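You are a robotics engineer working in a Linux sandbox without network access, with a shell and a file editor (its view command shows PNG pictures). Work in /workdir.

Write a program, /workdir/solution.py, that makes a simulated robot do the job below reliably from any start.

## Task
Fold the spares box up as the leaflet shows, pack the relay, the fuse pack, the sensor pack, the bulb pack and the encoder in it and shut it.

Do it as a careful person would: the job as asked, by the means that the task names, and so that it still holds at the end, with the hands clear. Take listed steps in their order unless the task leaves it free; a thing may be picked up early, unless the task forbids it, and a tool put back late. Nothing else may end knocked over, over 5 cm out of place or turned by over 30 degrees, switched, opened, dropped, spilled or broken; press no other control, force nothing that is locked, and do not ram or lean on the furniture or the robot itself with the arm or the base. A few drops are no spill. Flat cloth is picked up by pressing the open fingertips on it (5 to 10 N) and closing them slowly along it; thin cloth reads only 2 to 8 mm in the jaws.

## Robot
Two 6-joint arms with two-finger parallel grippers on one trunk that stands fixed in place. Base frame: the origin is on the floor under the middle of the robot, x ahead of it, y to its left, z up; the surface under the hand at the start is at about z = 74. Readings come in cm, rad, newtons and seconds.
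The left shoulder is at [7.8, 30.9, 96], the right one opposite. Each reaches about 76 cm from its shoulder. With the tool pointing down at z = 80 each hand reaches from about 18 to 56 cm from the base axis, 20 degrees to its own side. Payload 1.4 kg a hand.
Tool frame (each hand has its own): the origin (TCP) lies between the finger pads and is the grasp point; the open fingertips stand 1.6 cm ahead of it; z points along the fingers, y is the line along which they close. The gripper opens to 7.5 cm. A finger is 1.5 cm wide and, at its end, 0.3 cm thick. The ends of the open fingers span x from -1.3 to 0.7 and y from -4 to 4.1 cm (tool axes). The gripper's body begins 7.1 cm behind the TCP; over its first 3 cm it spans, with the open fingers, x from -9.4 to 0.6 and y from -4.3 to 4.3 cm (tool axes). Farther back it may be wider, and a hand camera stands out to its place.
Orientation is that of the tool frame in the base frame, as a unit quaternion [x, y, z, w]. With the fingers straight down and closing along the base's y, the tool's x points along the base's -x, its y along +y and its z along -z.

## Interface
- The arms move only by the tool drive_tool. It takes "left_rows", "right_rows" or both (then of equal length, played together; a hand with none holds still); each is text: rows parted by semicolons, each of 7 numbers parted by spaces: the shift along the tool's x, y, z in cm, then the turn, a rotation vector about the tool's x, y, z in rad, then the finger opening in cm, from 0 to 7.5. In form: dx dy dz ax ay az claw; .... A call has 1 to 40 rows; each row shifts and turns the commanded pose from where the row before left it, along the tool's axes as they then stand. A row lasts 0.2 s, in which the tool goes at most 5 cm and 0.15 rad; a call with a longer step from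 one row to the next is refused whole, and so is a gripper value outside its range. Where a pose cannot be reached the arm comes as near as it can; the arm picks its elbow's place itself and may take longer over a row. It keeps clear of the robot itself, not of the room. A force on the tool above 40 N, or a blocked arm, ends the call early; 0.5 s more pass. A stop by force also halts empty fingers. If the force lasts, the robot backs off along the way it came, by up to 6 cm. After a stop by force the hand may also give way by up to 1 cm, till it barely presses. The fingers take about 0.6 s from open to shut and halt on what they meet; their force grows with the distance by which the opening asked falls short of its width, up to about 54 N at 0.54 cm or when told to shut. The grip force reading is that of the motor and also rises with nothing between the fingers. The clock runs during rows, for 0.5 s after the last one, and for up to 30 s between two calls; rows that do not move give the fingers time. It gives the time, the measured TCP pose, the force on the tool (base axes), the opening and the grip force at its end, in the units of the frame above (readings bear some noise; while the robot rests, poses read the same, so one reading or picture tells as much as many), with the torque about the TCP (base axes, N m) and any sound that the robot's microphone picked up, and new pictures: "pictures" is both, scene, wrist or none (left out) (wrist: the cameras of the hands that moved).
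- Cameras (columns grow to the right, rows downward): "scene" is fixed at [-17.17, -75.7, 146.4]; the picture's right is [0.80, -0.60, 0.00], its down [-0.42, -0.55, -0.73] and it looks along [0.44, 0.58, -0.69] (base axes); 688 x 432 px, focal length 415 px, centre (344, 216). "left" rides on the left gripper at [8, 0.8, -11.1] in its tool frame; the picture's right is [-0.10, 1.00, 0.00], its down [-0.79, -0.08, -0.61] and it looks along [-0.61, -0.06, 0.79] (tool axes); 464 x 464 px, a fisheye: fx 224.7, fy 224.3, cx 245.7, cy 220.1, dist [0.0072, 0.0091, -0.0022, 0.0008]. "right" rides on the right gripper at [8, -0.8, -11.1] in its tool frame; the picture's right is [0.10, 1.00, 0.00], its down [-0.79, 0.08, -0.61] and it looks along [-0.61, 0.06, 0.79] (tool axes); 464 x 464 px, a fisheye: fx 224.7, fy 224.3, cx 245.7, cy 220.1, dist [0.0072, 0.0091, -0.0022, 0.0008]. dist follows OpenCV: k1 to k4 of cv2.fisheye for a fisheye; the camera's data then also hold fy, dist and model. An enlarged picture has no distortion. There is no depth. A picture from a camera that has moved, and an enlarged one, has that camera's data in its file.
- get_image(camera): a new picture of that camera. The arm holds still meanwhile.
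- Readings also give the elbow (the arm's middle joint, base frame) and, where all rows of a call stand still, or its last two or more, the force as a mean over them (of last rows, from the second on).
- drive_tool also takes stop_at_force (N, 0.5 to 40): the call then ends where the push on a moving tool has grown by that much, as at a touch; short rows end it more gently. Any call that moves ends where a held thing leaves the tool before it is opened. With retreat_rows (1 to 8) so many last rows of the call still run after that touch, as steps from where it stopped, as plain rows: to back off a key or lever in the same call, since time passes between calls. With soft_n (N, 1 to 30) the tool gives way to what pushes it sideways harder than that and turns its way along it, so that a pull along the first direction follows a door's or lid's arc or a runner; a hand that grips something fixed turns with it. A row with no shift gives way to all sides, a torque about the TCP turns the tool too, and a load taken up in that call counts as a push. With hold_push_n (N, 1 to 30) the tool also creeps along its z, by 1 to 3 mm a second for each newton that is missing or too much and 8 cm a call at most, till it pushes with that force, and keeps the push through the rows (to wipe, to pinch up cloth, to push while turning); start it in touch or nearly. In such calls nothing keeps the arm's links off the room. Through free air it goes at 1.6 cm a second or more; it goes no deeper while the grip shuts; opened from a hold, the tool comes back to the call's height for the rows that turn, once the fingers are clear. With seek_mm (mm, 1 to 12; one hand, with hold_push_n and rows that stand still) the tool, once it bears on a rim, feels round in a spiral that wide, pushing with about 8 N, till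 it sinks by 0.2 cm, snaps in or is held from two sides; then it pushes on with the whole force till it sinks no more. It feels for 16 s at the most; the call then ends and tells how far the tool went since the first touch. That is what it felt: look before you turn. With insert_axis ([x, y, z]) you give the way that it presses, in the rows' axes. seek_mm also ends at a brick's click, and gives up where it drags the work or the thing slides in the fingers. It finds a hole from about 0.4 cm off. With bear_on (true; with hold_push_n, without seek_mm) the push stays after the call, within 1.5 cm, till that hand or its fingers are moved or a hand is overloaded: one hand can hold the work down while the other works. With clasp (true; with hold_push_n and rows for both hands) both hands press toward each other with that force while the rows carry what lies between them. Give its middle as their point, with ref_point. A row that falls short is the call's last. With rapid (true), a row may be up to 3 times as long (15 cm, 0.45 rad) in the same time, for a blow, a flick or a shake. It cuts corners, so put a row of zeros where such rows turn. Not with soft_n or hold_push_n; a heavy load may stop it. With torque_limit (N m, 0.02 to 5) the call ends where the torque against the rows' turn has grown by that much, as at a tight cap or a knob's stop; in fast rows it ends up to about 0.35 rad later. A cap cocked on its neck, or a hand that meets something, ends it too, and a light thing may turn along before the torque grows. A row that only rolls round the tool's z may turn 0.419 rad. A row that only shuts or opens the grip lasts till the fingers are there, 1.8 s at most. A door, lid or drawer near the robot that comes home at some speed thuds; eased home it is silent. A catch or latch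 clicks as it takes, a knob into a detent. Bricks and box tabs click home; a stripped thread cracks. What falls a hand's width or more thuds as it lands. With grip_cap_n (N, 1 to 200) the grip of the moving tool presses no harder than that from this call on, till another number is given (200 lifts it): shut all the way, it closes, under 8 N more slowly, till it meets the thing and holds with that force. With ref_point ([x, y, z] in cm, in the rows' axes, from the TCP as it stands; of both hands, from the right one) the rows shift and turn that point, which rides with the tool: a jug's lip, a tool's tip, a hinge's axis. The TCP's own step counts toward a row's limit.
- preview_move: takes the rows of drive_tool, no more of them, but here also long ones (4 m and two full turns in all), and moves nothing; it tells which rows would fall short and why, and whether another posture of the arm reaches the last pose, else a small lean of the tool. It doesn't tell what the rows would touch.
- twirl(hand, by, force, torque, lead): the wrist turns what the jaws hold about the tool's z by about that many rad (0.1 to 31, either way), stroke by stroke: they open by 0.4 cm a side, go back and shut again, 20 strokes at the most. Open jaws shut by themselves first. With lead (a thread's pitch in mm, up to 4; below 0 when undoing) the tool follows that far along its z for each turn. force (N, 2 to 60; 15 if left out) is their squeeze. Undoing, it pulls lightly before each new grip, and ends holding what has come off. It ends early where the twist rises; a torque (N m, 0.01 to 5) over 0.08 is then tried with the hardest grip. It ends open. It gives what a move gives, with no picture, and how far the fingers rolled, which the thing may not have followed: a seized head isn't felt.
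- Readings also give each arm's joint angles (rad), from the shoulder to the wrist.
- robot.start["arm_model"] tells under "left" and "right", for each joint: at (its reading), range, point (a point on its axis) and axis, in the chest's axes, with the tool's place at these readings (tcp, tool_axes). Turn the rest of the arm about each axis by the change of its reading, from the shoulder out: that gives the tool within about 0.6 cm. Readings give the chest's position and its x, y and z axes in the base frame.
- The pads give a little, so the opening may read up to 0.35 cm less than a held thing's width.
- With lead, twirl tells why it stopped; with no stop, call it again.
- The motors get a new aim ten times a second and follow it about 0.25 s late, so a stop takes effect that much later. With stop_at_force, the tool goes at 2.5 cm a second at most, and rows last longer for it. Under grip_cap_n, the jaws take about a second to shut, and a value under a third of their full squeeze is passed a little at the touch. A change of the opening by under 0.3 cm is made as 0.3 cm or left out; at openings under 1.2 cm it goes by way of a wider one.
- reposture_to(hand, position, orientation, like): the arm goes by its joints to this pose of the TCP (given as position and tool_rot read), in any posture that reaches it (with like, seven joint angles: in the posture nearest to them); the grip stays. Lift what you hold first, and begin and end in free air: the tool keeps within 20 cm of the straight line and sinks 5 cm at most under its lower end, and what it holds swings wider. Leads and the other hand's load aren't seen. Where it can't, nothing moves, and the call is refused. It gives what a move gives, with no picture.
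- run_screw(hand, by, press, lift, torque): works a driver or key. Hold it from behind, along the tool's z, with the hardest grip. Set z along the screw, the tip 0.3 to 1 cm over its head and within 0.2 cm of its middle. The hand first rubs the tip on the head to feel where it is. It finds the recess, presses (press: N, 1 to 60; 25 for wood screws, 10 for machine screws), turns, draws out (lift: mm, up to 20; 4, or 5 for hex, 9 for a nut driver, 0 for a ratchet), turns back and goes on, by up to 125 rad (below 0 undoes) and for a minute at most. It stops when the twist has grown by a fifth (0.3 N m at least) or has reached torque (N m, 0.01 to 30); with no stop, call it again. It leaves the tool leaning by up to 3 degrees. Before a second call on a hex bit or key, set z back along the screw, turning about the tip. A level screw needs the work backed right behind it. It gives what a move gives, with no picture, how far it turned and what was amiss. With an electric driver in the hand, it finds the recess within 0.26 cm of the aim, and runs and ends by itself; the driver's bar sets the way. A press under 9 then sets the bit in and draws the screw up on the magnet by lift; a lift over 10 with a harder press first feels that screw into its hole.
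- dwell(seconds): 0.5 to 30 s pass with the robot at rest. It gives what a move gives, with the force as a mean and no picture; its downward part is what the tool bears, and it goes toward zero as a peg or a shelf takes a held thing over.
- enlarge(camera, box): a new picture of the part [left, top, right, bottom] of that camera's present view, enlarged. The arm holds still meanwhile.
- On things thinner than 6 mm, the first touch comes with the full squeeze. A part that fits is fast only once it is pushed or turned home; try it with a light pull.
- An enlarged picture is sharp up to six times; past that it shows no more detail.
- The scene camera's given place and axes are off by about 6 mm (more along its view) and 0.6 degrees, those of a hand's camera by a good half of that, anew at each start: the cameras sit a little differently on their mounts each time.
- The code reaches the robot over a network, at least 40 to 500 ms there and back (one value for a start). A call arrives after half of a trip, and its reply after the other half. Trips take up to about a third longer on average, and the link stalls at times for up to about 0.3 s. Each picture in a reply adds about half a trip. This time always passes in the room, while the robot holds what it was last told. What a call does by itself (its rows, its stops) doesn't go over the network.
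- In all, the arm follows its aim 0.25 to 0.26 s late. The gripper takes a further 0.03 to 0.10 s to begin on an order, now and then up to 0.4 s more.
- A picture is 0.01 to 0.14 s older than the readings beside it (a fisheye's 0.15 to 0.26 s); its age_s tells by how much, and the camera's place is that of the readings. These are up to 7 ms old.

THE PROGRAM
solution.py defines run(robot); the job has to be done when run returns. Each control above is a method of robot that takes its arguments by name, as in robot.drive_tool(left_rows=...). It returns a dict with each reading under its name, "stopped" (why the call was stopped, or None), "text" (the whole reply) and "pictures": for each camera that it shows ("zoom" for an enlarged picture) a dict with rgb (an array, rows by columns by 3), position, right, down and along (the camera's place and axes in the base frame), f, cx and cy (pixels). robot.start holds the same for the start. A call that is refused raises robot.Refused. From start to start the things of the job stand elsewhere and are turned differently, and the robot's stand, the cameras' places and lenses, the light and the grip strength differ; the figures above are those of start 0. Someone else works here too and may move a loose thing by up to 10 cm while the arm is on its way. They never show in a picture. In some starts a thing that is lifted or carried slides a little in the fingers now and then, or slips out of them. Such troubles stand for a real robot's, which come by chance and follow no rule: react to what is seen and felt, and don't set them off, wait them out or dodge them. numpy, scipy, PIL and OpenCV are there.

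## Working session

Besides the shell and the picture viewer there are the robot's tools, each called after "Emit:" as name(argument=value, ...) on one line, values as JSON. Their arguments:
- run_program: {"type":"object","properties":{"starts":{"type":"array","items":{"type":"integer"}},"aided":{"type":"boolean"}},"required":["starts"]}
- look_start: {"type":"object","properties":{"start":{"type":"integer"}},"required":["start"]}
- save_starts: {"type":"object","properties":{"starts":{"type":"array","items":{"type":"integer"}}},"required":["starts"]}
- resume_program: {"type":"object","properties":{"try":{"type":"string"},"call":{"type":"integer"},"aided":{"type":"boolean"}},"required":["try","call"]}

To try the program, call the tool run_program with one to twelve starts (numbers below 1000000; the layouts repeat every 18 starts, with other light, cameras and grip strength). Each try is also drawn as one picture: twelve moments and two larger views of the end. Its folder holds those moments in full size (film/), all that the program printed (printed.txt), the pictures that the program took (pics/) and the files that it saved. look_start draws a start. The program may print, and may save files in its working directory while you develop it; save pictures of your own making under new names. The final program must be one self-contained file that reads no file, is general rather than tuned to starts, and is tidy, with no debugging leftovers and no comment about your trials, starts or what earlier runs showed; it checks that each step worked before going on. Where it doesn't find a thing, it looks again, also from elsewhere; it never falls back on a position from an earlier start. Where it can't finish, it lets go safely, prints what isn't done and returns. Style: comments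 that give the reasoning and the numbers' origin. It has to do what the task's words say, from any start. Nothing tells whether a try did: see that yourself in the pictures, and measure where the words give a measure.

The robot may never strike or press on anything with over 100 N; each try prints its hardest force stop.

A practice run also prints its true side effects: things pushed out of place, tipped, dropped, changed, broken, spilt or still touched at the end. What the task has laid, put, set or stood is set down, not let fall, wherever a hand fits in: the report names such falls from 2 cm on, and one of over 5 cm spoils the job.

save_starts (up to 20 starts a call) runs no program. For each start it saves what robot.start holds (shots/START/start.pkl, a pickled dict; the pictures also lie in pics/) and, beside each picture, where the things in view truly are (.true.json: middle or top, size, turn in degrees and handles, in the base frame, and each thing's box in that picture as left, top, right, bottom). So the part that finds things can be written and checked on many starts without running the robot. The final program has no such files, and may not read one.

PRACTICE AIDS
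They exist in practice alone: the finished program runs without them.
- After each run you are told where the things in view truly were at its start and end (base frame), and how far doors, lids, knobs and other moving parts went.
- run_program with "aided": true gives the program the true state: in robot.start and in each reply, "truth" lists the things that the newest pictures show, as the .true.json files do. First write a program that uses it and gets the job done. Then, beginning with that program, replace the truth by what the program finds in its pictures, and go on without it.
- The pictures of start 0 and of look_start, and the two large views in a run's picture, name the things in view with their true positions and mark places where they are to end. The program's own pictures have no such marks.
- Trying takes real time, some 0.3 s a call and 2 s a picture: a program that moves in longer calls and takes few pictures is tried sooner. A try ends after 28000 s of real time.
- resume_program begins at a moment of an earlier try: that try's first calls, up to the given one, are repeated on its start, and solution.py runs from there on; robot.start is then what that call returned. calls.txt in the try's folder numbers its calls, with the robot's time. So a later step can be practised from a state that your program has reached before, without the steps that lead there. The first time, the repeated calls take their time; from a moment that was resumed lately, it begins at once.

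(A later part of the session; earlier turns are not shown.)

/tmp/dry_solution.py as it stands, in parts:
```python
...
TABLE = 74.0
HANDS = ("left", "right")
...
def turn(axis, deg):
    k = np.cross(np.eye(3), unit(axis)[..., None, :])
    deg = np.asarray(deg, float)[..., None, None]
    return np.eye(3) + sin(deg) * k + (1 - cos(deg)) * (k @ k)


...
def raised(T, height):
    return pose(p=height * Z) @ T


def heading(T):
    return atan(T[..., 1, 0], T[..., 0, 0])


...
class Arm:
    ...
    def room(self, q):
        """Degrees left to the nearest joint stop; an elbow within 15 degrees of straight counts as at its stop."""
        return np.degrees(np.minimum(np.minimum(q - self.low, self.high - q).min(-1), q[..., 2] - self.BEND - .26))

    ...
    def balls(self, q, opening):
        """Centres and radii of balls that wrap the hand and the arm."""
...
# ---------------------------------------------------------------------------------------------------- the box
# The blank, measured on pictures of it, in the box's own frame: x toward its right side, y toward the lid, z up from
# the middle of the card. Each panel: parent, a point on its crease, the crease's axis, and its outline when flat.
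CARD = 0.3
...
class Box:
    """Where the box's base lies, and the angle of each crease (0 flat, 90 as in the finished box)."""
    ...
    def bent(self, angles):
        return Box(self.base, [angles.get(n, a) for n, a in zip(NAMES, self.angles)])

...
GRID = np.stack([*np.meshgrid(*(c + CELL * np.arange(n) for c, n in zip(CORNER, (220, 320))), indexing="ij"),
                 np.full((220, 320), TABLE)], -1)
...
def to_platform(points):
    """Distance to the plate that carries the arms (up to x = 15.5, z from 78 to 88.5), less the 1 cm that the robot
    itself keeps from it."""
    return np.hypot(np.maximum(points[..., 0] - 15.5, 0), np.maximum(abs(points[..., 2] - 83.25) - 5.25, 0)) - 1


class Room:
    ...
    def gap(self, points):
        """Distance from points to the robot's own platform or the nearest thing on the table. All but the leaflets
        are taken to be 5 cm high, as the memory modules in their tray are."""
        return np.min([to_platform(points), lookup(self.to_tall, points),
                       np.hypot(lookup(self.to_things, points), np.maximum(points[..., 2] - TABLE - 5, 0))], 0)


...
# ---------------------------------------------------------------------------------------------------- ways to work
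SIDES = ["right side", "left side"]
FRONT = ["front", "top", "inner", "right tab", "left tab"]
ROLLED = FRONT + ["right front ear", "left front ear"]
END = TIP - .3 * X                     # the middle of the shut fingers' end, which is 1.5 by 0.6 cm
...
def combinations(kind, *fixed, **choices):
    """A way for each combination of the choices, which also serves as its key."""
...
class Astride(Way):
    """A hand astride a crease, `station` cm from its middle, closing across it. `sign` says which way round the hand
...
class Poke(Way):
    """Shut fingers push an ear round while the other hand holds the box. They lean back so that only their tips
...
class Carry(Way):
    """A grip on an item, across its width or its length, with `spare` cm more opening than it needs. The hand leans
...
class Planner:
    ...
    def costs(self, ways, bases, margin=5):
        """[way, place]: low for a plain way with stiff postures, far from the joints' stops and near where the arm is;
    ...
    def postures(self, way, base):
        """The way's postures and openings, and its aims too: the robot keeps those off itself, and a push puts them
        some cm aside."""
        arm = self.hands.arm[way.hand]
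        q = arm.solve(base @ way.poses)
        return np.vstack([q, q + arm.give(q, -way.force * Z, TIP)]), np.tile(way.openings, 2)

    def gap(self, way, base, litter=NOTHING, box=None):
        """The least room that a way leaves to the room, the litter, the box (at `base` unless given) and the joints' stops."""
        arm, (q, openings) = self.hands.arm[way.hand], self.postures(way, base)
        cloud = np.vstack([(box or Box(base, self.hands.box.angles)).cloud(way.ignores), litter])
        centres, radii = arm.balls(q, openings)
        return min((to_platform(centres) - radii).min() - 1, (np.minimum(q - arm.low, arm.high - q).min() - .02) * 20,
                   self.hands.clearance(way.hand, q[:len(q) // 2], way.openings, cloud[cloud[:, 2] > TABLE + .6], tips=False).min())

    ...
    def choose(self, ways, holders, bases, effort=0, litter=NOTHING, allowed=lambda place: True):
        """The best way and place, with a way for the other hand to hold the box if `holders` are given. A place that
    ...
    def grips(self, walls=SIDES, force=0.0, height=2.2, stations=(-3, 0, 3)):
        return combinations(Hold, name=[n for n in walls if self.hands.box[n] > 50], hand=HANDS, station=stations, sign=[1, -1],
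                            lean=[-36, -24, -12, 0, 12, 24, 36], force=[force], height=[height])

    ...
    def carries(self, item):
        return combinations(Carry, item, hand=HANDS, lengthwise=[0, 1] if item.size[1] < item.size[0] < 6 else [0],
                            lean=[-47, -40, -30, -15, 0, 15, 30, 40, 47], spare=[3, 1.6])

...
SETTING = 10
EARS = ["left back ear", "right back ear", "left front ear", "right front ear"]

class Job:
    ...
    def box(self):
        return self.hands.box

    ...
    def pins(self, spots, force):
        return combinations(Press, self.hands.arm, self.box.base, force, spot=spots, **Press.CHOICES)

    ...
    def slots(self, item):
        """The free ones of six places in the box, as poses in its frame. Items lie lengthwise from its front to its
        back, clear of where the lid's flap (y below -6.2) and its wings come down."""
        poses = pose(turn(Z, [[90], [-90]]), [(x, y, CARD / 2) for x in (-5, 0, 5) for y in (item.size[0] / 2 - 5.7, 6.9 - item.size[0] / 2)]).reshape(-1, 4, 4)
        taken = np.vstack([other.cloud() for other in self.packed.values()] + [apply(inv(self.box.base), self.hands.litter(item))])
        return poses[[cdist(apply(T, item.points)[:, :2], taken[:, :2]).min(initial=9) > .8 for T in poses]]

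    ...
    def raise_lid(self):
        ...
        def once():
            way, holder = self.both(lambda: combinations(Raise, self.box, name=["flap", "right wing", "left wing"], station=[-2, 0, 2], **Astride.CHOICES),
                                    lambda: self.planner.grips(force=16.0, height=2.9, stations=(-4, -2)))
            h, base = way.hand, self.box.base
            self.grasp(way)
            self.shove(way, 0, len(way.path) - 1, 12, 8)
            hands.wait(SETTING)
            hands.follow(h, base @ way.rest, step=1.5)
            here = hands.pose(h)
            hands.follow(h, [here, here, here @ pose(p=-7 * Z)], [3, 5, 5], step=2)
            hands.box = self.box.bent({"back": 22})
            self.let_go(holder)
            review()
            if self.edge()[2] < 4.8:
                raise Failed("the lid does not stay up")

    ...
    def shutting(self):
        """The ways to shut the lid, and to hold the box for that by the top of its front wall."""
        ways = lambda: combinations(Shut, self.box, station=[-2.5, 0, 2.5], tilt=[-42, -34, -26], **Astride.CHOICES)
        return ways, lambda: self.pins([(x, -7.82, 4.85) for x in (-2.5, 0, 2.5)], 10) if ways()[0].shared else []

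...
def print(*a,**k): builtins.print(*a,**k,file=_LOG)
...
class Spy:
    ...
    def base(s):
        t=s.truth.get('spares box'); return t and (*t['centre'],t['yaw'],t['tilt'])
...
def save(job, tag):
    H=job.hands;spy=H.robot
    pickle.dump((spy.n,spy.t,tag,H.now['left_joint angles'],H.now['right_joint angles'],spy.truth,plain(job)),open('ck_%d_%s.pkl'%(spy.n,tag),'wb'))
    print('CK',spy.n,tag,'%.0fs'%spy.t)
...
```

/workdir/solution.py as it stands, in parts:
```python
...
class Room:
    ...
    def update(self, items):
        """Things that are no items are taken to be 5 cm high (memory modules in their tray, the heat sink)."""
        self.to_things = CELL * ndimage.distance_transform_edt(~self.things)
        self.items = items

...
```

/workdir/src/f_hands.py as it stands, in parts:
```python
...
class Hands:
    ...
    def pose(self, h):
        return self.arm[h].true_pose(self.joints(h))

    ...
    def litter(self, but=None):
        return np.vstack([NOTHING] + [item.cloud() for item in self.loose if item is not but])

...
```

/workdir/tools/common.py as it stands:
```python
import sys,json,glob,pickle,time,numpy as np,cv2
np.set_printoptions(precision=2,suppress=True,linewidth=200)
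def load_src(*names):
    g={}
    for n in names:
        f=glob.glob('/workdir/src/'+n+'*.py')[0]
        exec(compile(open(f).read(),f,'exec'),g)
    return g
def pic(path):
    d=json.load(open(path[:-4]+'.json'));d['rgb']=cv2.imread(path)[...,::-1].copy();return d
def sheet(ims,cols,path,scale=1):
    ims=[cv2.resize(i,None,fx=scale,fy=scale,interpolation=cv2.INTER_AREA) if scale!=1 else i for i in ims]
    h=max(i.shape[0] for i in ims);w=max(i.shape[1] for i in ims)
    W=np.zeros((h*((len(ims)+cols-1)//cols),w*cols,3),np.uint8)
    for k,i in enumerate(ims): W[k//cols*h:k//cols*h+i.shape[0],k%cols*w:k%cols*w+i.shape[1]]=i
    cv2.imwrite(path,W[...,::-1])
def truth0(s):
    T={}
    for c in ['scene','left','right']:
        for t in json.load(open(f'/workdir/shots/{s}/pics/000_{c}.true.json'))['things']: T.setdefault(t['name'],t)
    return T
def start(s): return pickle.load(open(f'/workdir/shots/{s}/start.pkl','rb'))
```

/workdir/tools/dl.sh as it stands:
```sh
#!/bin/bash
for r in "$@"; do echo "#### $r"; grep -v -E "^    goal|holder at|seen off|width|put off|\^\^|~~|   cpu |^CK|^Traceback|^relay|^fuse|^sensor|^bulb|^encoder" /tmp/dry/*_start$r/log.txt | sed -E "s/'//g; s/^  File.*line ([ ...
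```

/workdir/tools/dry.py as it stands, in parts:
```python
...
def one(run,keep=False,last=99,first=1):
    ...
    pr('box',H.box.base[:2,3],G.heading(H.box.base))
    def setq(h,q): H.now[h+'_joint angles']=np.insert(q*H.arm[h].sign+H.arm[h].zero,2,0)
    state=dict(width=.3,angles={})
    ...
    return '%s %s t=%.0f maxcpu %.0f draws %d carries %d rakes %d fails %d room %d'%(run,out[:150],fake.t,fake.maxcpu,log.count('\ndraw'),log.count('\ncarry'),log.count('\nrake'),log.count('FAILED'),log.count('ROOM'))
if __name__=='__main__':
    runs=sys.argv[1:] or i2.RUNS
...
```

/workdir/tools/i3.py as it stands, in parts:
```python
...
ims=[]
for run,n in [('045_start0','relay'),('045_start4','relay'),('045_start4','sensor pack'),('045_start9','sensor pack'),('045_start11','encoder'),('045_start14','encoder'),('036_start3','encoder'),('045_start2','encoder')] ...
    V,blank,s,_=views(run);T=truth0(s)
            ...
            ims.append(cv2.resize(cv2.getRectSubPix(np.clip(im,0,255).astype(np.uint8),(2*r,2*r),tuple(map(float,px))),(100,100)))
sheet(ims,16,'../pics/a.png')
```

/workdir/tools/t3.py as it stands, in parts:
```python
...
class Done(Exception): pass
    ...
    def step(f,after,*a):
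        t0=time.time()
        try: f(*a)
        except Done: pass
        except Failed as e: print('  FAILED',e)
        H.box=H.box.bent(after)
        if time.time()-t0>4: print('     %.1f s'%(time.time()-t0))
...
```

```bash
cd /workdir/tools; cat > f1.py <<'EOF'
from dry import *
import itertools
XS=range(28,49,4);YS=range(-25,16,5);HS=range(90,271,15)
def task(step):
    G,job=one('045_start9',True,1);globals().update({k:v for k,v in G.__dict__.items() if k[:2]!='__' and k not in('print','step')})
    H=job.hands;P=job.planner;H.loose=[];r=H.room
    r.inland=GRID[...,0]-13;r.to_things=r.to_tall=0*r.inland+99
    for h in HANDS: H.now[h+'_joint angles']=np.insert(np.array([0,.8,1.2,1.1,0,0])*H.arm[h].sign+H.arm[h].zero,2,0)
    A={};S=dict.fromkeys(SIDES,81);E={**S,'top':10,'inner':10};R={**dict.fromkeys(FRONT[:3]+SIDES+EARS[2:],90),EARS[0]:82,EARS[1]:82};W={**R,'flap':84,'left wing':84,'right wing':84}
    spots = [(x, y, CARD / 2) for x in (-4, 0, 4) for y in (-4, 0, 4)] + [(0, y, CARD / 2) for y in (-10.5, 10.5, 17)]
    fold=lambda n,st=(-5,-2.5,0,2.5,5),t=(49,42,35,28):lambda:combinations(Fold,H.box,name=[n],station=[s*(.6 if 'wing' in n else 1) for s in st],tilt=t,**Astride.CHOICES)
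    steps={**{n:({},fold(n),list) for n in SIDES},'top':(S,fold('top',(-2,0,2),(49,42)),list),
      **{n:(E,lambda n=n:combinations(Poke,H.box,name=[n],**Poke.CHOICES),lambda:job.pins(spots,18)) for n in EARS},
      'roll':({**E,**dict.fromkeys(EARS,82)},lambda:combinations(Roll,H.box,station=[-2,0,2],tilt=[-50,-42,-34],**Astride.CHOICES),lambda:P.grips(force=18.)),
      **{n:(R,fold(n),list) for n in('right wing','left wing','flap')},
      'raise':(W,lambda:combinations(Raise,H.box,name=["flap","right wing","left wing"],station=[-2,0,2],**Astride.CHOICES),lambda:P.grips(force=16.,height=2.9,stations=(-4,-2))),
      'shut':({**W,'back':22},*[lambda k=k:job.shutting()[k]() for k in(0,1)])}
    ang,ways,holders=steps[step];out=np.full((len(XS),len(YS),len(HS)),np.inf);t0=time.time()
    H.box=Box(pose(p=[36,-5,74.15])).bent(ang);ways=ways()
    for k,hd in enumerate(HS):
        H.box=Box(pose(turn(Z,hd),[36,-5,74.15])).bent(ang);hold=holders()
        for (i,x),(j,y) in itertools.product(enumerate(XS),enumerate(YS)):
            b=pose(turn(Z,hd),[x,y,74.15])[None]
            if not np.isfinite(P.costs(ways,b,8)).any(): continue
            p=P.choose(ways,hold,np.vstack([b,raised(b,500)]))
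            if p: out[i,j,k]=p.cost
    np.save('/tmp/dry/f_%s.npy'%step.replace(' ','_'),out);return step,time.time()-t0,np.isfinite(out).sum()
STEPS=['right side','left side','top',"left back ear","right back ear","left front ear","right front ear",'roll','right wing','left wing','flap','raise','shut']
if __name__=='__main__':
    for r in Pool(2).imap_unordered(task,sys.argv[1:] or STEPS): print(r,flush=True)
EOF
export OMP_NUM_THREADS=1 OPENBLAS_NUM_THREADS=1; nohup python3 f1.py > /tmp/f1.log 2>&1 &
sleep 420; cat /tmp/f1.log
```

```text
('left side', 6.978653907775879, np.int64(585))
('top', 11.48417854309082, np.int64(368))
('right side', 27.46858549118042, np.int64(592))
('left back ear', 62.06619095802307, np.int64(294))
('right back ear', 80.15263605117798, np.int64(315))
('left front ear', 74.37609100341797, np.int64(248))
('roll', 29.191484928131104, np.int64(254))
('right wing', 28.888694286346436, np.int64(296))
('right front ear', 116.47810912132263, np.int64(238))
('flap', 20.292771100997925, np.int64(288))
('left wing', 24.159035682678223, np.int64(252))
('raise', 15.502453088760376, np.int64(314))
('shut', 20.854533433914185, np.int64(147))
```

```bash
cd /workdir/tools; cat > f2.py <<'EOF'
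from common import *
from f1 import STEPS,XS,YS,HS
c=9;W=len(YS)*c+6;Hh=len(XS)*c+6
im=np.full((20+Hh*(len(STEPS)+1),130+W*len(HS),3),40,np.uint8);tot=0
for r,s in enumerate(STEPS+['n']):
    if s=='n': F=np.where(tot>=len(STEPS)-3,(len(STEPS)-tot)*3+1.,np.inf)
    else: F=np.load('/tmp/dry/f_%s.npy'%s.replace(' ','_'));tot=tot+np.isfinite(F)
    cv2.putText(im,s,(2,20+r*Hh+30),0,.45,(255,255,255))
    for k,h in enumerate(HS):
        cv2.putText(im,str(h),(130+k*W+20,14),0,.45,(255,255,255))
        t=F[::-1,::-1,k];col=cv2.applyColorMap(np.clip(np.nan_to_num(t,posinf=0)*25,0,255).astype(np.uint8),cv2.COLORMAP_TURBO);col[np.isinf(t)]=0
        im[20+r*Hh:20+r*Hh+len(XS)*c,130+k*W:130+k*W+len(YS)*c]=cv2.resize(col,None,fx=c,fy=c,interpolation=0)
cv2.imwrite('../pics/a.png',im)
EOF
python3 f2.py
```

```text
(no output)
```

View /workdir/pics/a.png

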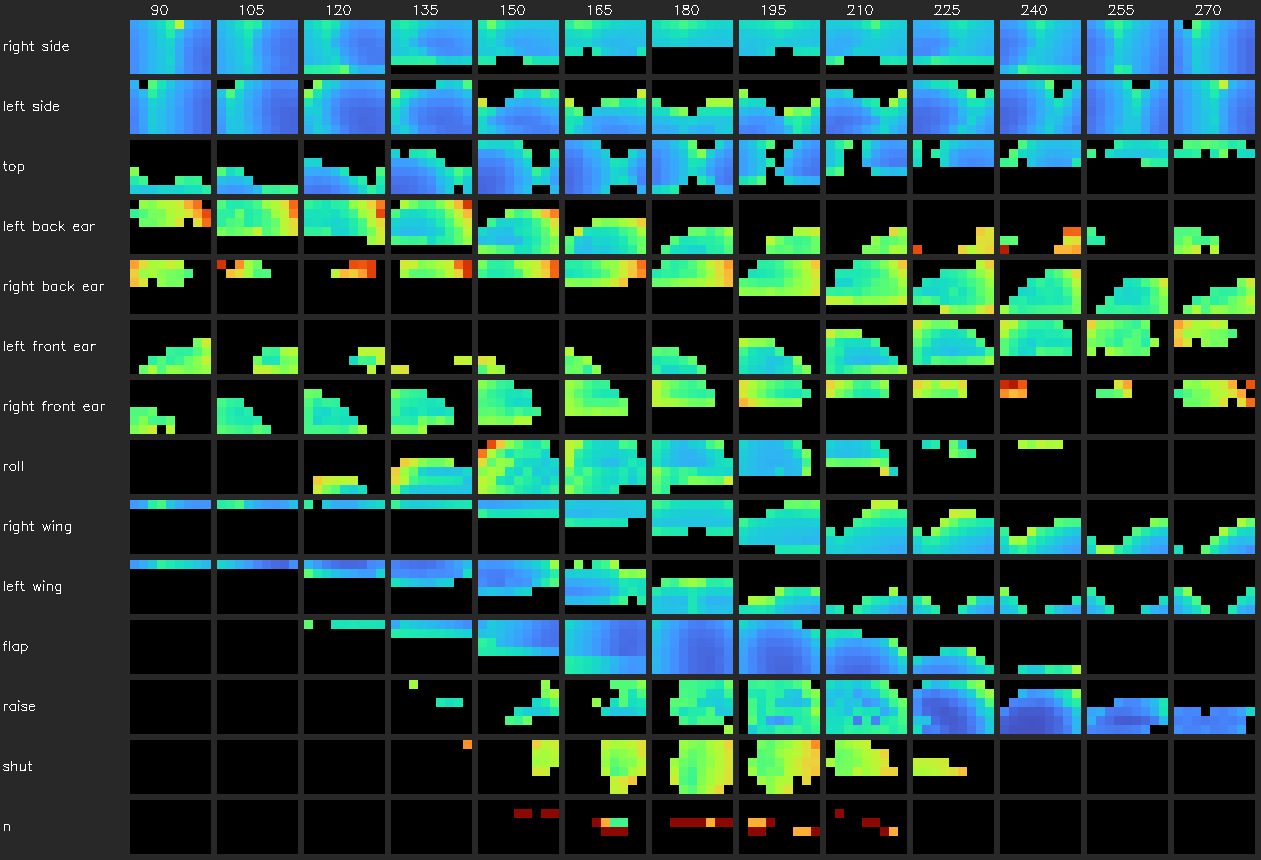

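```bash
cd /workdir/tools; python3 -c "
from common import *
import i2
ims=[cv2.imread('/tmp/dry/%s/rooms.png'%r)[:270,:360,::-1] for r in i2.RUNS]
for i,r in enumerate(i2.RUNS): ims[i]=cv2.putText(ims[i].copy(),r,(5,260),0,.6,(255,255,255))
sheet(ims,4,'../pics/a.png')"; grep -H -E "^(sensor|bulb)" /tmp/dry/*start{1,14,5}/log.txt;  ./dl.sh 1 14 5 | grep -E "####|carry"
```

```text
/tmp/dry/045_start1/log.txt:sensor pack [33.45  2.81] [33.6, 2.3, 75.1]
/tmp/dry/045_start1/log.txt:bulb pack [51.53  8.58] [52.1, 8.0, 75.0]
/tmp/dry/045_start14/log.txt:sensor pack [40.23  4.21] [41.5, 4.8, 75.1]
/tmp/dry/045_start14/log.txt:bulb pack [46.4  -5.24] [47.6, -4.7, 75.0]
/tmp/dry/036_start5/log.txt:sensor pack [20.4  14.12] [20.3, 13.5, 75.1]
/tmp/dry/036_start5/log.txt:bulb pack [46.39 16.45] [46.0, 16.3, 75.0]
#### 1
 1 carry sensor pack (Carry, left, 0, 0, 3) [33.45  2.81] -> [22.5 27.5]
 1 carry fuse pack (Carry, right, 0, 0, 3) [26.56 11.  ] -> [5.   4.15]
 1 carry bulb pack (Carry, left, 0, 0, 3) [51.53  8.58] -> [ 5.  -3.3]
 1 carry encoder (Carry, left, 0, 30, 3) [50.94  1.29] -> [ 0.  -3.8]
 1 carry relay (Carry, right, 0, 15, 3) [36.73 10.31] -> [-5.   5.1]
 1     self.carry(item, *found[:2], goals[found[2]]) if found else self.rake(item)
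#### 14
 1 carry fuse pack (Carry, right, 0, 0, 3) [38.49 -4.14] -> [22.5 12.5]
 1 carry sensor pack (Carry, left, 0, 0, 3) [40.23  4.21] -> [22.5 37.5]
 1 carry bulb pack (Carry, right, 0, 30, 3) [46.4  -5.24] -> [22.5 22.5]
 1 carry sensor pack (Carry, left, 0, -15, 3) [22.5 37.5] -> [ 0.  -2.4]
 1 carry fuse pack (Carry, left, 0, -15, 3) [22.5 12.5] -> [5.   4.15]
 1 carry encoder (Carry, right, 0, 15, 3) [ 55.39 -12.6 ] -> [0. 5.]
 1 carry relay (Carry, left, 0, -30, 3) [22.21  3.18] -> [27.5  0. ]
 1 carry relay (Carry, right, 0, 0, 3) [27.49  0.  ] -> [-5.   5.1]
 1     self.carry(item, *found[:2], goals[found[2]]) if found else self.rake(item)
#### 5
 1 carry relay (Carry, left, 0, 40, 3) [53.89  0.44] -> [57.5 27.5]
 1 carry fuse pack (Carry, left, 0, 15, 3) [32.99 15.12] -> [ 5.   -2.95]
 1 carry bulb pack (Carry, left, 0, 40, 1.6) [46.39 16.45] -> [5.  4.5]
 1 carry encoder (Carry, left, 0, 15, 3) [55.5  15.77] -> [ 0.  -3.8]
 1 carry relay (Carry, left, 0, 30, 3) [57.5 27.5] -> [-5.  -3.9]
 1     self.carry(item, *found[:2], goals[found[2]]) if found else self.rake(item)
```

View /workdir/pics/a.png

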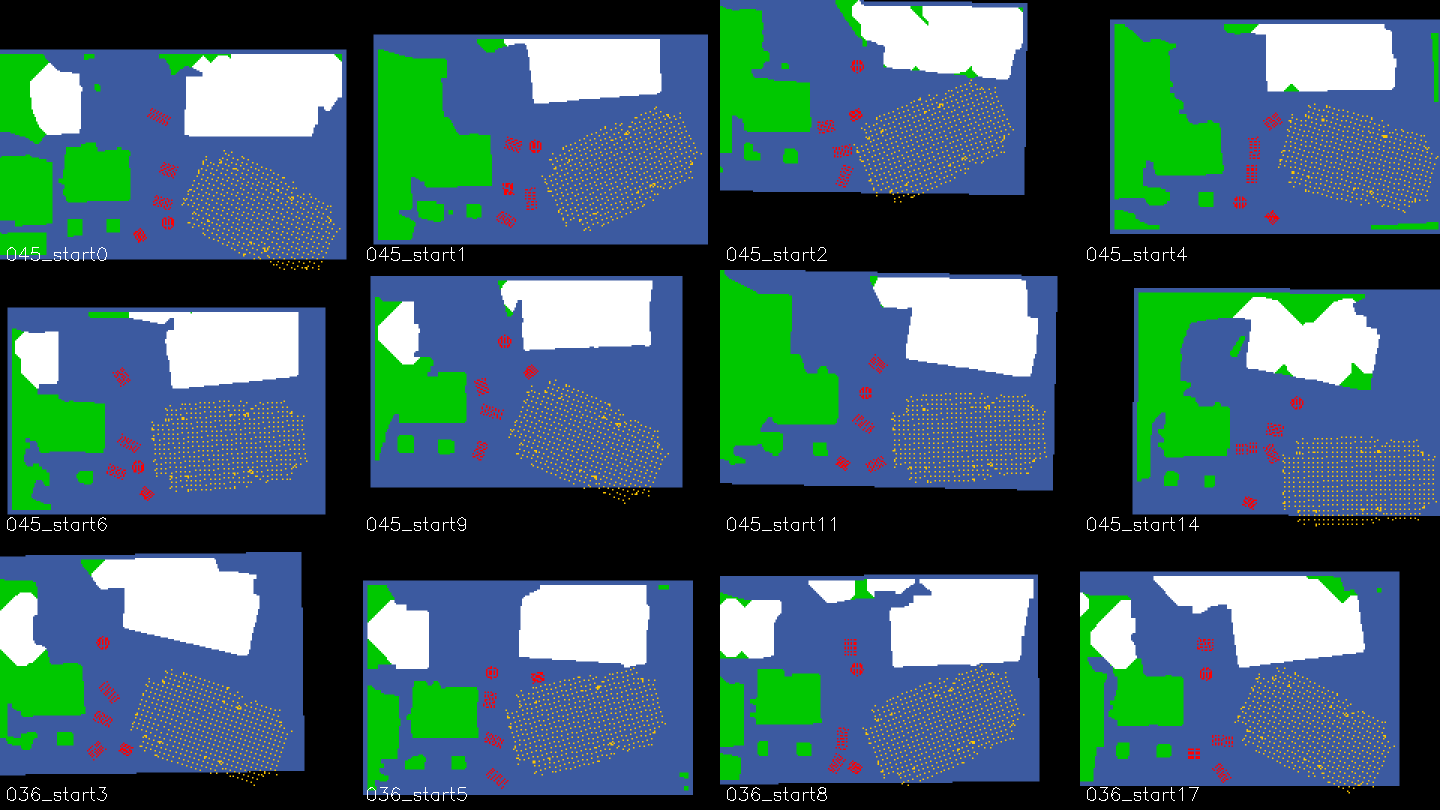

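```bash
cd /workdir/tools; cat > why.py <<'EOF'
from dry import *
def adopt(G,job,g):
    g.update({k:v for k,v in G.__dict__.items() if k[:2]!='__' and k not in('print','step','why')});g['H']=job.hands;g['P']=job.planner;globals().update({k:g[k] for k in g if k not in('why',) and k[:2]!='__'})
def why(way,base,litter=None,box=None):
    arm, (q, openings) = H.arm[way.hand], P.postures(way, base)
    cloud = (box or Box(base, H.box.angles)).cloud(way.ignores);cloud=cloud[cloud[:,2]>TABLE+.6]
    c, r = arm.balls(q, openings);n=len(q)//2
    f=lambda g:'%.1f@%s'%(g.min(),tuple(int(v) for v in np.unravel_index(g.argmin(),g.shape)))
    print(way.key,'plat',f(to_platform(c)-r-1),'stops %.1f'%((np.minimum(q - arm.low, arm.high - q).min() - .02) * 20),'room',f(H.room.gap(c[:n])-r),'table',f((c[:n,:,2]-TABLE-r)[:,4:]),'box',f(cKDTree(cloud).query(c[:n])[0]-r),'litter',litter is not None and len(litter) and f(cKDTree(litter).query(c[:n])[0]-r))
EOF
cat > d2.py <<'EOF'
from why import *
G,job=one(sys.argv[1],True);adopt(G,job,globals())
item=H.loose[0];print(item.name,item.T[:2,3],heading(item.T),H.box.base[:2,3],heading(H.box.base))
grips=P.carries(item);slots=job.slots(item);print(slots[:,:2,3])
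turns=pose(turn(Z,np.array([0,180.])))
up=P.costs(grips,item.T@turns,3);down=P.costs(grips,H.box.base@slots)
for g,w in enumerate(grips):
    if w.key[-1]!=3: continue
    for k in np.flatnonzero(np.isfinite(up[g])): print('up  ',k,end=' ');why(w,item.T@turns[k],H.litter(item),H.box)
    for k in np.flatnonzero(np.isfinite(down[g])): print('down',k,end=' ');p=Carry(item,*w.key[1:-1],spare=1);p.key=w.key;why(p,H.box.base@slots[k],None,H.box)
EOF
export OMP_NUM_THREADS=1; python3 d2.py 045_start1 & python3 d2.py 045_start14 > /tmp/o2; wait; cat /tmp/o2
```

```text
sensor pack [22.5 27.5] 90.0000665729305 [ 38.32 -14.  ] 156.13920075261922
[[-5.  -2.4]
 [ 0.   3.6]
 [-5.  -2.4]
 [ 0.   3.6]]
up   0 ('Carry', 'left', 0, -47, 3) plat -0.7@(0, 13) stops 10.6 room -0.6@(2, 6) table -1.2@(2, 8) box 9.2@(2, 23) litter 0
up   1 ('Carry', 'left', 0, -47, 3) plat -0.7@(0, 12) stops 12.0 room -1.8@(2, 23) table -1.2@(2, 9) box 30.2@(1, 1) litter 0
down 0 ('Carry', 'left', 0, -47, 3) plat 1.9@(2, 32) stops 3.3 room 2.9@(2, 32) table -0.9@(2, 9) box -0.7@(2, 7) litter False
up   0 ('Carry', 'left', 0, -40, 3) plat -0.7@(0, 13) stops 11.9 room -0.8@(2, 10) table -0.0@(2, 8) box 10.4@(2, 23) litter 0
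up   1 ('Carry', 'left', 0, -40, 3) plat -0.7@(0, 12) stops 10.6 room -1.5@(2, 11) table -0.0@(2, 9) box 30.2@(1, 1) litter 0
down 0 ('Carry', 'left', 0, -40, 3) plat 1.9@(2, 32) stops 3.3 room 2.9@(2, 32) table 0.3@(2, 9) box -0.9@(2, 7) litter False
up   0 ('Carry', 'left', 0, -30, 3) plat -0.7@(0, 13) stops 11.7 room -0.9@(2, 10) table 1.7@(2, 8) box 13.0@(2, 23) litter 0
up   1 ('Carry', 'left', 0, -30, 3) plat -0.7@(0, 12) stops 8.7 room -1.3@(2, 7) table 1.7@(2, 9) box 30.2@(1, 1) litter 0
up   0 ('Carry', 'left', 0, -15, 3) plat -0.7@(0, 13) stops 8.5 room -0.3@(2, 6) table 3.6@(2, 2) box 18.3@(2, 23) litter 0
up   1 ('Carry', 'left', 0, -15, 3) plat -0.7@(0, 12) stops 6.3 room -0.9@(2, 13) table 3.6@(2, 3) box 26.6@(2, 21) litter 0
up   0 ('Carry', 'left', 0, 0, 3) plat -0.7@(1, 13) stops 6.2 room -0.0@(2, 6) table 4.1@(2, 0) box 21.8@(2, 12) litter 0
up   1 ('Carry', 'left', 0, 0, 3) plat -0.7@(1, 12) stops 5.2 room 0.3@(1, 12) table 4.1@(2, 1) box 22.9@(2, 21) litter 0
up   0 ('Carry', 'left', 0, 15, 3) plat -0.7@(1, 9) stops 5.2 room 0.3@(1, 9) table 4.3@(2, 0) box 23.9@(2, 12) litter 0
up   1 ('Carry', 'left', 0, 15, 3) plat -0.7@(1, 8) stops 4.7 room 0.3@(1, 8) table 4.3@(2, 1) box 19.6@(2, 21) litter 0
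up   0 ('Carry', 'left', 0, 30, 3) plat -0.7@(1, 9) stops 5.9 room 0.3@(1, 9) table 4.1@(2, 0) box 26.4@(2, 12) litter 0
up   0 ('Carry', 'left', 0, 40, 3) plat -0.7@(1, 9) stops 2.0 room -1.5@(2, 20) table 3.5@(2, 16) box 28.1@(2, 12) litter 0
down 3 ('Carry', 'left', 0, 40, 3) plat 2.5@(2, 32) stops 13.5 room 3.5@(2, 32) table 3.8@(2, 16) box 1.1@(2, 21) litter False
down 3 ('Carry', 'left', 0, 47, 3) plat 2.6@(2, 32) stops 15.6 room 3.6@(2, 32) table 2.0@(2, 16) box 1.2@(2, 21) litter False
down 1 ('Carry', 'right', 0, -30, 3) plat 2.8@(2, 32) stops 2.0 room 3.8@(2, 32) table 2.0@(2, 8) box -0.5@(2, 16) litter False
down 0 ('Carry', 'right', 0, -15, 3) plat 2.7@(2, 32) stops 2.4 room 3.7@(2, 32) table 3.9@(2, 2) box 0.3@(2, 7) litter False
down 1 ('Carry', 'right', 0, -15, 3) plat 3.3@(2, 32) stops 7.8 room 4.3@(2, 32) table 3.9@(2, 2) box 1.1@(2, 12) litter False
down 0 ('Carry', 'right', 0, 0, 3) plat 3.2@(2, 32) stops 9.6 room 4.2@(2, 32) table 4.4@(2, 0) box 0.7@(2, 7) litter False
down 1 ('Carry', 'right', 0, 0, 3) plat 3.7@(2, 32) stops 13.3 room 4.7@(2, 32) table 4.4@(2, 0) box 3.4@(2, 12) litter False
down 0 ('Carry', 'right', 0, 15, 3) plat 3.5@(2, 32) stops 15.6 room 4.5@(2, 32) table 4.6@(2, 0) box 0.6@(2, 5) litter False
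down 1 ('Carry', 'right', 0, 15, 3) plat 3.9@(2, 32) stops 17.8 room 4.9@(2, 32) table 4.6@(2, 0) box 3.6@(2, 5) litter False
up   1 ('Carry', 'right', 0, 30, 3) plat -0.7@(2, 8) stops 12.3 room 0.3@(2, 8) table 4.1@(2, 0) box 14.7@(2, 32) litter 0
down 0 ('Carry', 'right', 0, 30, 3) plat 3.7@(2, 32) stops 20.9 room 4.7@(2, 32) table 4.4@(2, 0) box 0.5@(2, 5) litter False
down 1 ('Carry', 'right', 0, 30, 3) plat 4.0@(2, 32) stops 13.8 room 5.0@(2, 32) table 4.4@(2, 0) box 2.2@(2, 20) litter False
up   1 ('Carry', 'right', 0, 40, 3) plat -0.7@(2, 8) stops 19.6 room 0.1@(2, 5) table 3.5@(2, 16) box 14.9@(2, 32) litter 0
down 0 ('Carry', 'right', 0, 40, 3) plat 3.7@(2, 32) stops 18.2 room 4.7@(2, 32) table 3.8@(2, 16) box 0.4@(2, 5) litter False
down 1 ('Carry', 'right', 0, 40, 3) plat 4.0@(2, 32) stops 11.5 room 5.0@(2, 32) table 3.8@(2, 17) box -0.3@(2, 20) litter False
up   1 ('Carry', 'right', 0, 47, 3) plat -0.7@(2, 8) stops 20.6 room -0.2@(2, 5) table 1.7@(2, 17) box 14.9@(2, 32) litter 0
down 0 ('Carry', 'right', 0, 47, 3) plat 3.7@(2, 32) stops 16.5 room 4.7@(2, 32) table 2.0@(2, 17) box 0.1@(2, 21) litter False
down 1 ('Carry', 'right', 0, 47, 3) plat 3.9@(2, 32) stops 10.2 room 4.9@(2, 32) table 2.0@(2, 17) box -1.3@(2, 20) litter False
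bulb pack [22.5 22.5] -89.99997160252673 [ 39.35 -11.47] 151.03535450100634
[[-5.  -3.3]
 [ 5.  -3.3]
 [-5.  -3.3]
 [ 5.  -3.3]]
up   0 ('Carry', 'left', 0, -47, 3) plat -0.9@(0, 12) stops 8.7 room -0.5@(2, 11) table -1.2@(2, 9) box 23.1@(1, 1) litter 0
up   1 ('Carry', 'left', 0, -47, 3) plat -0.9@(0, 13) stops 8.4 room -0.8@(2, 10) table -1.2@(2, 8) box 6.1@(2, 23) litter 0
down 1 ('Carry', 'left', 0, -47, 3) plat 2.5@(2, 32) stops 8.5 room 2.8@(2, 18) table -0.9@(2, 9) box -0.5@(2, 7) litter False
up   0 ('Carry', 'left', 0, -40, 3) plat -0.9@(0, 12) stops 7.5 room -0.5@(2, 11) table -0.0@(2, 9) box 23.1@(1, 1) litter 0
up   1 ('Carry', 'left', 0, -40, 3) plat -0.9@(1, 13) stops 10.0 room -1.0@(2, 10) table -0.0@(2, 8) box 6.8@(2, 23) litter 0
down 1 ('Carry', 'left', 0, -40, 3) plat 2.7@(2, 32) stops 7.8 room 2.8@(2, 16) table 0.3@(2, 9) box -0.9@(2, 6) litter False
up   0 ('Carry', 'left', 0, -30, 3) plat -0.9@(1, 12) stops 6.0 room -0.5@(2, 11) table 1.7@(2, 9) box 23.2@(1, 1) litter 0
up   1 ('Carry', 'left', 0, -30, 3) plat -0.9@(1, 13) stops 12.1 room -0.9@(2, 10) table 1.7@(2, 8) box 8.6@(2, 23) litter 0
down 1 ('Carry', 'left', 0, -30, 3) plat 2.8@(2, 32) stops 6.9 room 3.6@(2, 16) table 2.0@(2, 9) box -0.7@(2, 7) litter False
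up   0 ('Carry', 'left', 0, -15, 3) plat -0.9@(1, 12) stops 4.8 room -0.3@(2, 13) table 3.6@(2, 3) box 20.9@(2, 21) litter 0
up   1 ('Carry', 'left', 0, -15, 3) plat -0.9@(2, 13) stops 11.0 room -0.2@(2, 6) table 3.6@(2, 2) box 12.7@(2, 23) litter 0
down 1 ('Carry', 'left', 0, -15, 3) plat 2.9@(2, 32) stops 5.4 room 3.9@(2, 32) table 3.9@(2, 3) box -0.6@(2, 7) litter False
up   0 ('Carry', 'left', 0, 0, 3) plat -0.9@(2, 12) stops 5.2 room 0.1@(2, 12) table 4.1@(2, 1) box 17.5@(2, 21) litter 0
up   1 ('Carry', 'left', 0, 0, 3) plat -0.9@(2, 13) stops 7.8 room 0.1@(2, 13) table 4.1@(2, 0) box 15.1@(2, 12) litter 0
down 1 ('Carry', 'left', 0, 0, 3) plat 2.8@(2, 32) stops 3.7 room 3.8@(2, 32) table 4.4@(2, 1) box 0.4@(2, 4) litter False
down 3 ('Carry', 'left', 0, 0, 3) plat 2.5@(2, 32) stops 6.9 room 3.5@(2, 32) table 4.4@(2, 0) box 0.5@(2, 7) litter False
up   1 ('Carry', 'left', 0, 15, 3) plat -0.9@(2, 9) stops 5.6 room 0.1@(2, 9) table 4.3@(2, 0) box 17.2@(2, 12) litter 0
down 1 ('Carry', 'left', 0, 15, 3) plat 2.6@(2, 32) stops 1.6 room 3.6@(2, 32) table 4.6@(2, 1) box 0.5@(2, 4) litter False
down 3 ('Carry', 'left', 0, 15, 3) plat 2.8@(2, 32) stops 10.4 room 3.8@(2, 32) table 4.6@(2, 0) box 0.5@(2, 5) litter False
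up   1 ('Carry', 'left', 0, 30, 3) plat -0.9@(2, 9) stops 4.6 room 0.1@(2, 9) table 4.1@(2, 0) box 19.6@(2, 12) litter 0
down 3 ('Carry', 'left', 0, 30, 3) plat 2.9@(2, 32) stops 13.1 room 2.8@(2, 21) table 4.3@(2, 0) box 0.3@(2, 5) litter False
up   1 ('Carry', 'left', 0, 40, 3) plat -0.9@(1, 9) stops 4.9 room 0.1@(1, 9) table 3.5@(2, 16) box 21.2@(2, 12) litter 0
down 3 ('Carry', 'left', 0, 40, 3) plat 2.9@(2, 32) stops 14.5 room 1.2@(2, 21) table 3.8@(2, 16) box 0.3@(2, 5) litter False
up   1 ('Carry', 'left', 0, 47, 3) plat -0.9@(1, 9) stops 4.8 room 0.1@(1, 9) table 1.7@(2, 16) box 22.3@(2, 12) litter 0
down 3 ('Carry', 'left', 0, 47, 3) plat 2.9@(2, 32) stops 13.9 room 0.6@(2, 21) table 2.0@(2, 16) box 0.3@(2, 5) litter False
up   1 ('Carry', 'left', 1, -47, 3) plat 2.7@(2, 32) stops 4.2 room -2.8@(2, 23) table -1.2@(2, 9) box 15.9@(1, 13) litter 0
up   1 ('Carry', 'left', 1, -40, 3) plat 3.0@(2, 32) stops 6.1 room -1.5@(2, 10) table -0.0@(2, 9) box 15.8@(1, 13) litter 0
up   1 ('Carry', 'left', 1, -30, 3) plat 2.1@(2, 21) stops 8.8 room -1.2@(2, 11) table 1.7@(2, 9) box 15.8@(1, 13) litter 0
up   1 ('Carry', 'left', 1, -15, 3) plat -1.8@(2, 21) stops 13.0 room -0.9@(2, 12) table 3.6@(2, 3) box 15.9@(2, 13) litter 0
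up   1 ('Carry', 'left', 1, 0, 3) plat -3.9@(2, 20) stops 9.3 room -2.9@(2, 20) table 4.1@(2, 1) box 16.4@(2, 13) litter 0
down 3 ('Carry', 'left', 1, 0, 3) plat 2.2@(2, 32) stops 4.0 room 3.2@(2, 32) table 4.4@(2, 1) box -0.2@(2, 4) litter False
up   1 ('Carry', 'left', 1, 15, 3) plat -3.9@(1, 20) stops 4.5 room -2.9@(1, 20) table 4.3@(2, 1) box 17.4@(2, 13) litter 0
down 3 ('Carry', 'left', 1, 15, 3) plat 2.9@(2, 32) stops 14.6 room 3.9@(2, 32) table 4.6@(2, 1) box -0.2@(2, 2) litter False
down 2 ('Carry', 'left', 1, 30, 3) plat 2.6@(2, 32) stops 18.1 room 3.6@(2, 32) table 4.3@(2, 1) box -0.3@(2, 4) litter False
down 3 ('Carry', 'left', 1, 30, 3) plat 3.2@(2, 32) stops 23.4 room 4.2@(2, 32) table 4.3@(2, 1) box -0.2@(2, 4) litter False
down 2 ('Carry', 'left', 1, 40, 3) plat 2.8@(2, 32) stops 22.1 room 3.8@(2, 32) table 3.8@(2, 17) box -1.1@(2, 21) litter False
down 3 ('Carry', 'left', 1, 40, 3) plat 3.3@(2, 32) stops 21.2 room 4.3@(2, 32) table 3.8@(2, 17) box -0.3@(2, 4) litter False
down 2 ('Carry', 'left', 1, 47, 3) plat 2.9@(2, 32) stops 22.9 room 3.9@(2, 32) table 2.0@(2, 17) box -1.3@(2, 21) litter False
down 3 ('Carry', 'left', 1, 47, 3) plat 3.3@(2, 32) stops 18.8 room 4.3@(2, 32) table 2.0@(2, 17) box -0.6@(2, 4) litter False
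down 1 ('Carry', 'right', 0, -15, 3) plat 2.7@(2, 32) stops 3.1 room 3.7@(2, 32) table 3.9@(2, 2) box -0.5@(2, 6) litter False
down 0 ('Carry', 'right', 0, 0, 3) plat 2.9@(2, 32) stops 8.1 room 3.9@(2, 32) table 4.5@(2, 0) box 0.4@(2, 5) litter False
down 1 ('Carry', 'right', 0, 0, 3) plat 3.2@(2, 32) stops 11.0 room 4.2@(2, 32) table 4.5@(2, 0) box 0.4@(2, 4) litter False
down 0 ('Carry', 'right', 0, 15, 3) plat 3.3@(2, 32) stops 15.4 room 4.3@(2, 32) table 4.6@(2, 0) box 0.5@(2, 5) litter False
down 1 ('Carry', 'right', 0, 15, 3) plat 3.6@(2, 32) stops 18.2 room 4.6@(2, 32) table 4.6@(2, 0) box 0.5@(2, 4) litter False
up   0 ('Carry', 'right', 0, 30, 3) plat -0.9@(1, 12) stops 19.3 room 0.1@(1, 12) table 4.1@(2, 0) box 12.3@(2, 21) litter 0
down 0 ('Carry', 'right', 0, 30, 3) plat 3.5@(2, 32) stops 22.4 room 4.5@(2, 32) table 4.4@(2, 0) box 0.4@(2, 5) litter False
down 1 ('Carry', 'right', 0, 30, 3) plat 3.8@(2, 32) stops 17.1 room 4.8@(2, 32) table 4.4@(2, 0) box 0.4@(2, 4) litter False
up   0 ('Carry', 'right', 0, 40, 3) plat -0.9@(1, 12) stops 23.0 room 0.1@(1, 12) table 3.5@(2, 16) box 11.5@(2, 21) litter 0
down 0 ('Carry', 'right', 0, 40, 3) plat 3.6@(2, 32) stops 19.6 room 4.6@(2, 32) table 3.8@(2, 16) box 0.3@(2, 5) litter False
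down 1 ('Carry', 'right', 0, 40, 3) plat 3.8@(2, 32) stops 13.7 room 4.8@(2, 32) table 3.8@(2, 16) box 0.3@(2, 4) litter False
up   0 ('Carry', 'right', 0, 47, 3) plat -0.9@(0, 8) stops 23.5 room 0.1@(0, 8) table 1.7@(2, 16) box 11.4@(2, 21) litter 0
down 0 ('Carry', 'right', 0, 47, 3) plat 3.6@(2, 32) stops 17.7 room 4.6@(2, 32) table 2.0@(2, 16) box 0.2@(2, 5) litter False
down 1 ('Carry', 'right', 0, 47, 3) plat 3.8@(2, 32) stops 11.6 room 4.8@(2, 32) table 2.0@(2, 16) box 0.2@(2, 4) litter False
up   0 ('Carry', 'right', 1, -47, 3) plat -5.7@(1, 23) stops 7.8 room -4.7@(1, 23) table -1.2@(2, 8) box 14.0@(2, 32) litter 0
down 0 ('Carry', 'right', 1, -47, 3) plat 3.2@(2, 32) stops 2.7 room 4.2@(2, 32) table -0.9@(2, 8) box -1.3@(1, 13) litter False
down 1 ('Carry', 'right', 1, -47, 3) plat 1.8@(1, 19) stops 10.6 room 2.8@(1, 19) table -0.9@(2, 8) box -0.5@(2, 5) litter False
up   0 ('Carry', 'right', 1, -40, 3) plat -5.7@(2, 23) stops 7.2 room -4.7@(2, 23) table -0.0@(2, 8) box 14.0@(2, 32) litter 0
down 0 ('Carry', 'right', 1, -40, 3) plat 3.3@(2, 32) stops 2.7 room 4.3@(2, 32) table 0.3@(2, 8) box -1.1@(2, 13) litter False
down 1 ('Carry', 'right', 1, -40, 3) plat 2.9@(2, 19) stops 9.7 room 3.9@(2, 19) table 0.3@(2, 8) box -0.7@(2, 7) litter False
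up   0 ('Carry', 'right', 1, -30, 3) plat -5.3@(2, 23) stops 6.0 room -4.3@(2, 23) table 1.7@(2, 8) box 14.0@(2, 32) litter 0
down 0 ('Carry', 'right', 1, -30, 3) plat 3.4@(2, 32) stops 2.3 room 4.4@(2, 32) table 2.0@(2, 8) box -1.2@(2, 13) litter False
down 1 ('Carry', 'right', 1, -30, 3) plat 3.4@(2, 32) stops 8.4 room 4.4@(2, 32) table 2.0@(2, 8) box -0.5@(2, 7) litter False
down 3 ('Carry', 'right', 1, -30, 3) plat 2.7@(2, 32) stops 3.7 room 3.7@(2, 32) table 2.0@(2, 9) box -1.2@(2, 12) litter False
down 1 ('Carry', 'right', 1, -15, 3) plat 3.5@(2, 32) stops 6.4 room 4.5@(2, 32) table 3.9@(2, 2) box -0.7@(2, 7) litter False
down 2 ('Carry', 'right', 1, -15, 3) plat 2.5@(2, 32) stops 2.2 room 1.7@(0, 23) table 3.9@(2, 3) box -0.7@(2, 6) litter False
down 3 ('Carry', 'right', 1, -15, 3) plat 3.1@(2, 32) stops 8.3 room 4.1@(2, 32) table 3.9@(2, 3) box -0.4@(2, 6) litter False
down 1 ('Carry', 'right', 1, 0, 3) plat 3.5@(2, 32) stops 4.2 room 4.5@(2, 32) table 4.5@(2, 0) box -0.1@(2, 5) litter False
down 2 ('Carry', 'right', 1, 0, 3) plat 3.0@(2, 32) stops 8.8 room 4.0@(2, 32) table 4.5@(2, 1) box -0.1@(2, 4) litter False
down 3 ('Carry', 'right', 1, 0, 3) plat 3.4@(2, 32) stops 12.0 room 4.4@(2, 32) table 4.5@(2, 1) box -0.2@(2, 4) litter False
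down 1 ('Carry', 'right', 1, 15, 3) plat 3.4@(2, 32) stops 1.7 room 4.4@(2, 32) table 4.6@(2, 0) box -0.2@(2, 3) litter False
down 2 ('Carry', 'right', 1, 15, 3) plat 3.3@(2, 32) stops 13.8 room 4.3@(2, 32) table 4.6@(2, 1) box -0.2@(2, 2) litter False
down 3 ('Carry', 'right', 1, 15, 3) plat 3.5@(2, 32) stops 14.8 room 4.5@(2, 32) table 4.6@(2, 1) box -0.2@(2, 2) litter False
down 2 ('Carry', 'right', 1, 30, 3) plat 3.4@(2, 32) stops 18.5 room 4.4@(2, 32) table 4.4@(2, 1) box -0.3@(2, 4) litter False
down 3 ('Carry', 'right', 1, 30, 3) plat 3.6@(2, 32) stops 14.7 room 4.6@(2, 32) table 4.4@(2, 1) box -0.2@(2, 4) litter False
down 2 ('Carry', 'right', 1, 40, 3) plat 3.5@(2, 32) stops 18.5 room 4.5@(2, 32) table 3.8@(2, 17) box -1.1@(2, 21) litter False
down 3 ('Carry', 'right', 1, 40, 3) plat 3.6@(2, 32) stops 13.6 room 4.6@(2, 32) table 3.8@(2, 17) box -0.3@(2, 4) litter False
up   1 ('Carry', 'right', 1, 47, 3) plat -5.2@(2, 18) stops 7.1 room -4.2@(2, 18) table 1.7@(2, 17) box 13.9@(2, 32) litter 0
down 2 ('Carry', 'right', 1, 47, 3) plat 3.5@(2, 32) stops 16.1 room 4.5@(2, 32) table 2.0@(2, 17) box -1.3@(2, 21) litter False
down 3 ('Carry', 'right', 1, 47, 3) plat 3.5@(2, 32) stops 12.7 room 4.5@(2, 32) table 2.0@(2, 17) box -0.6@(2, 4) litter False
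```

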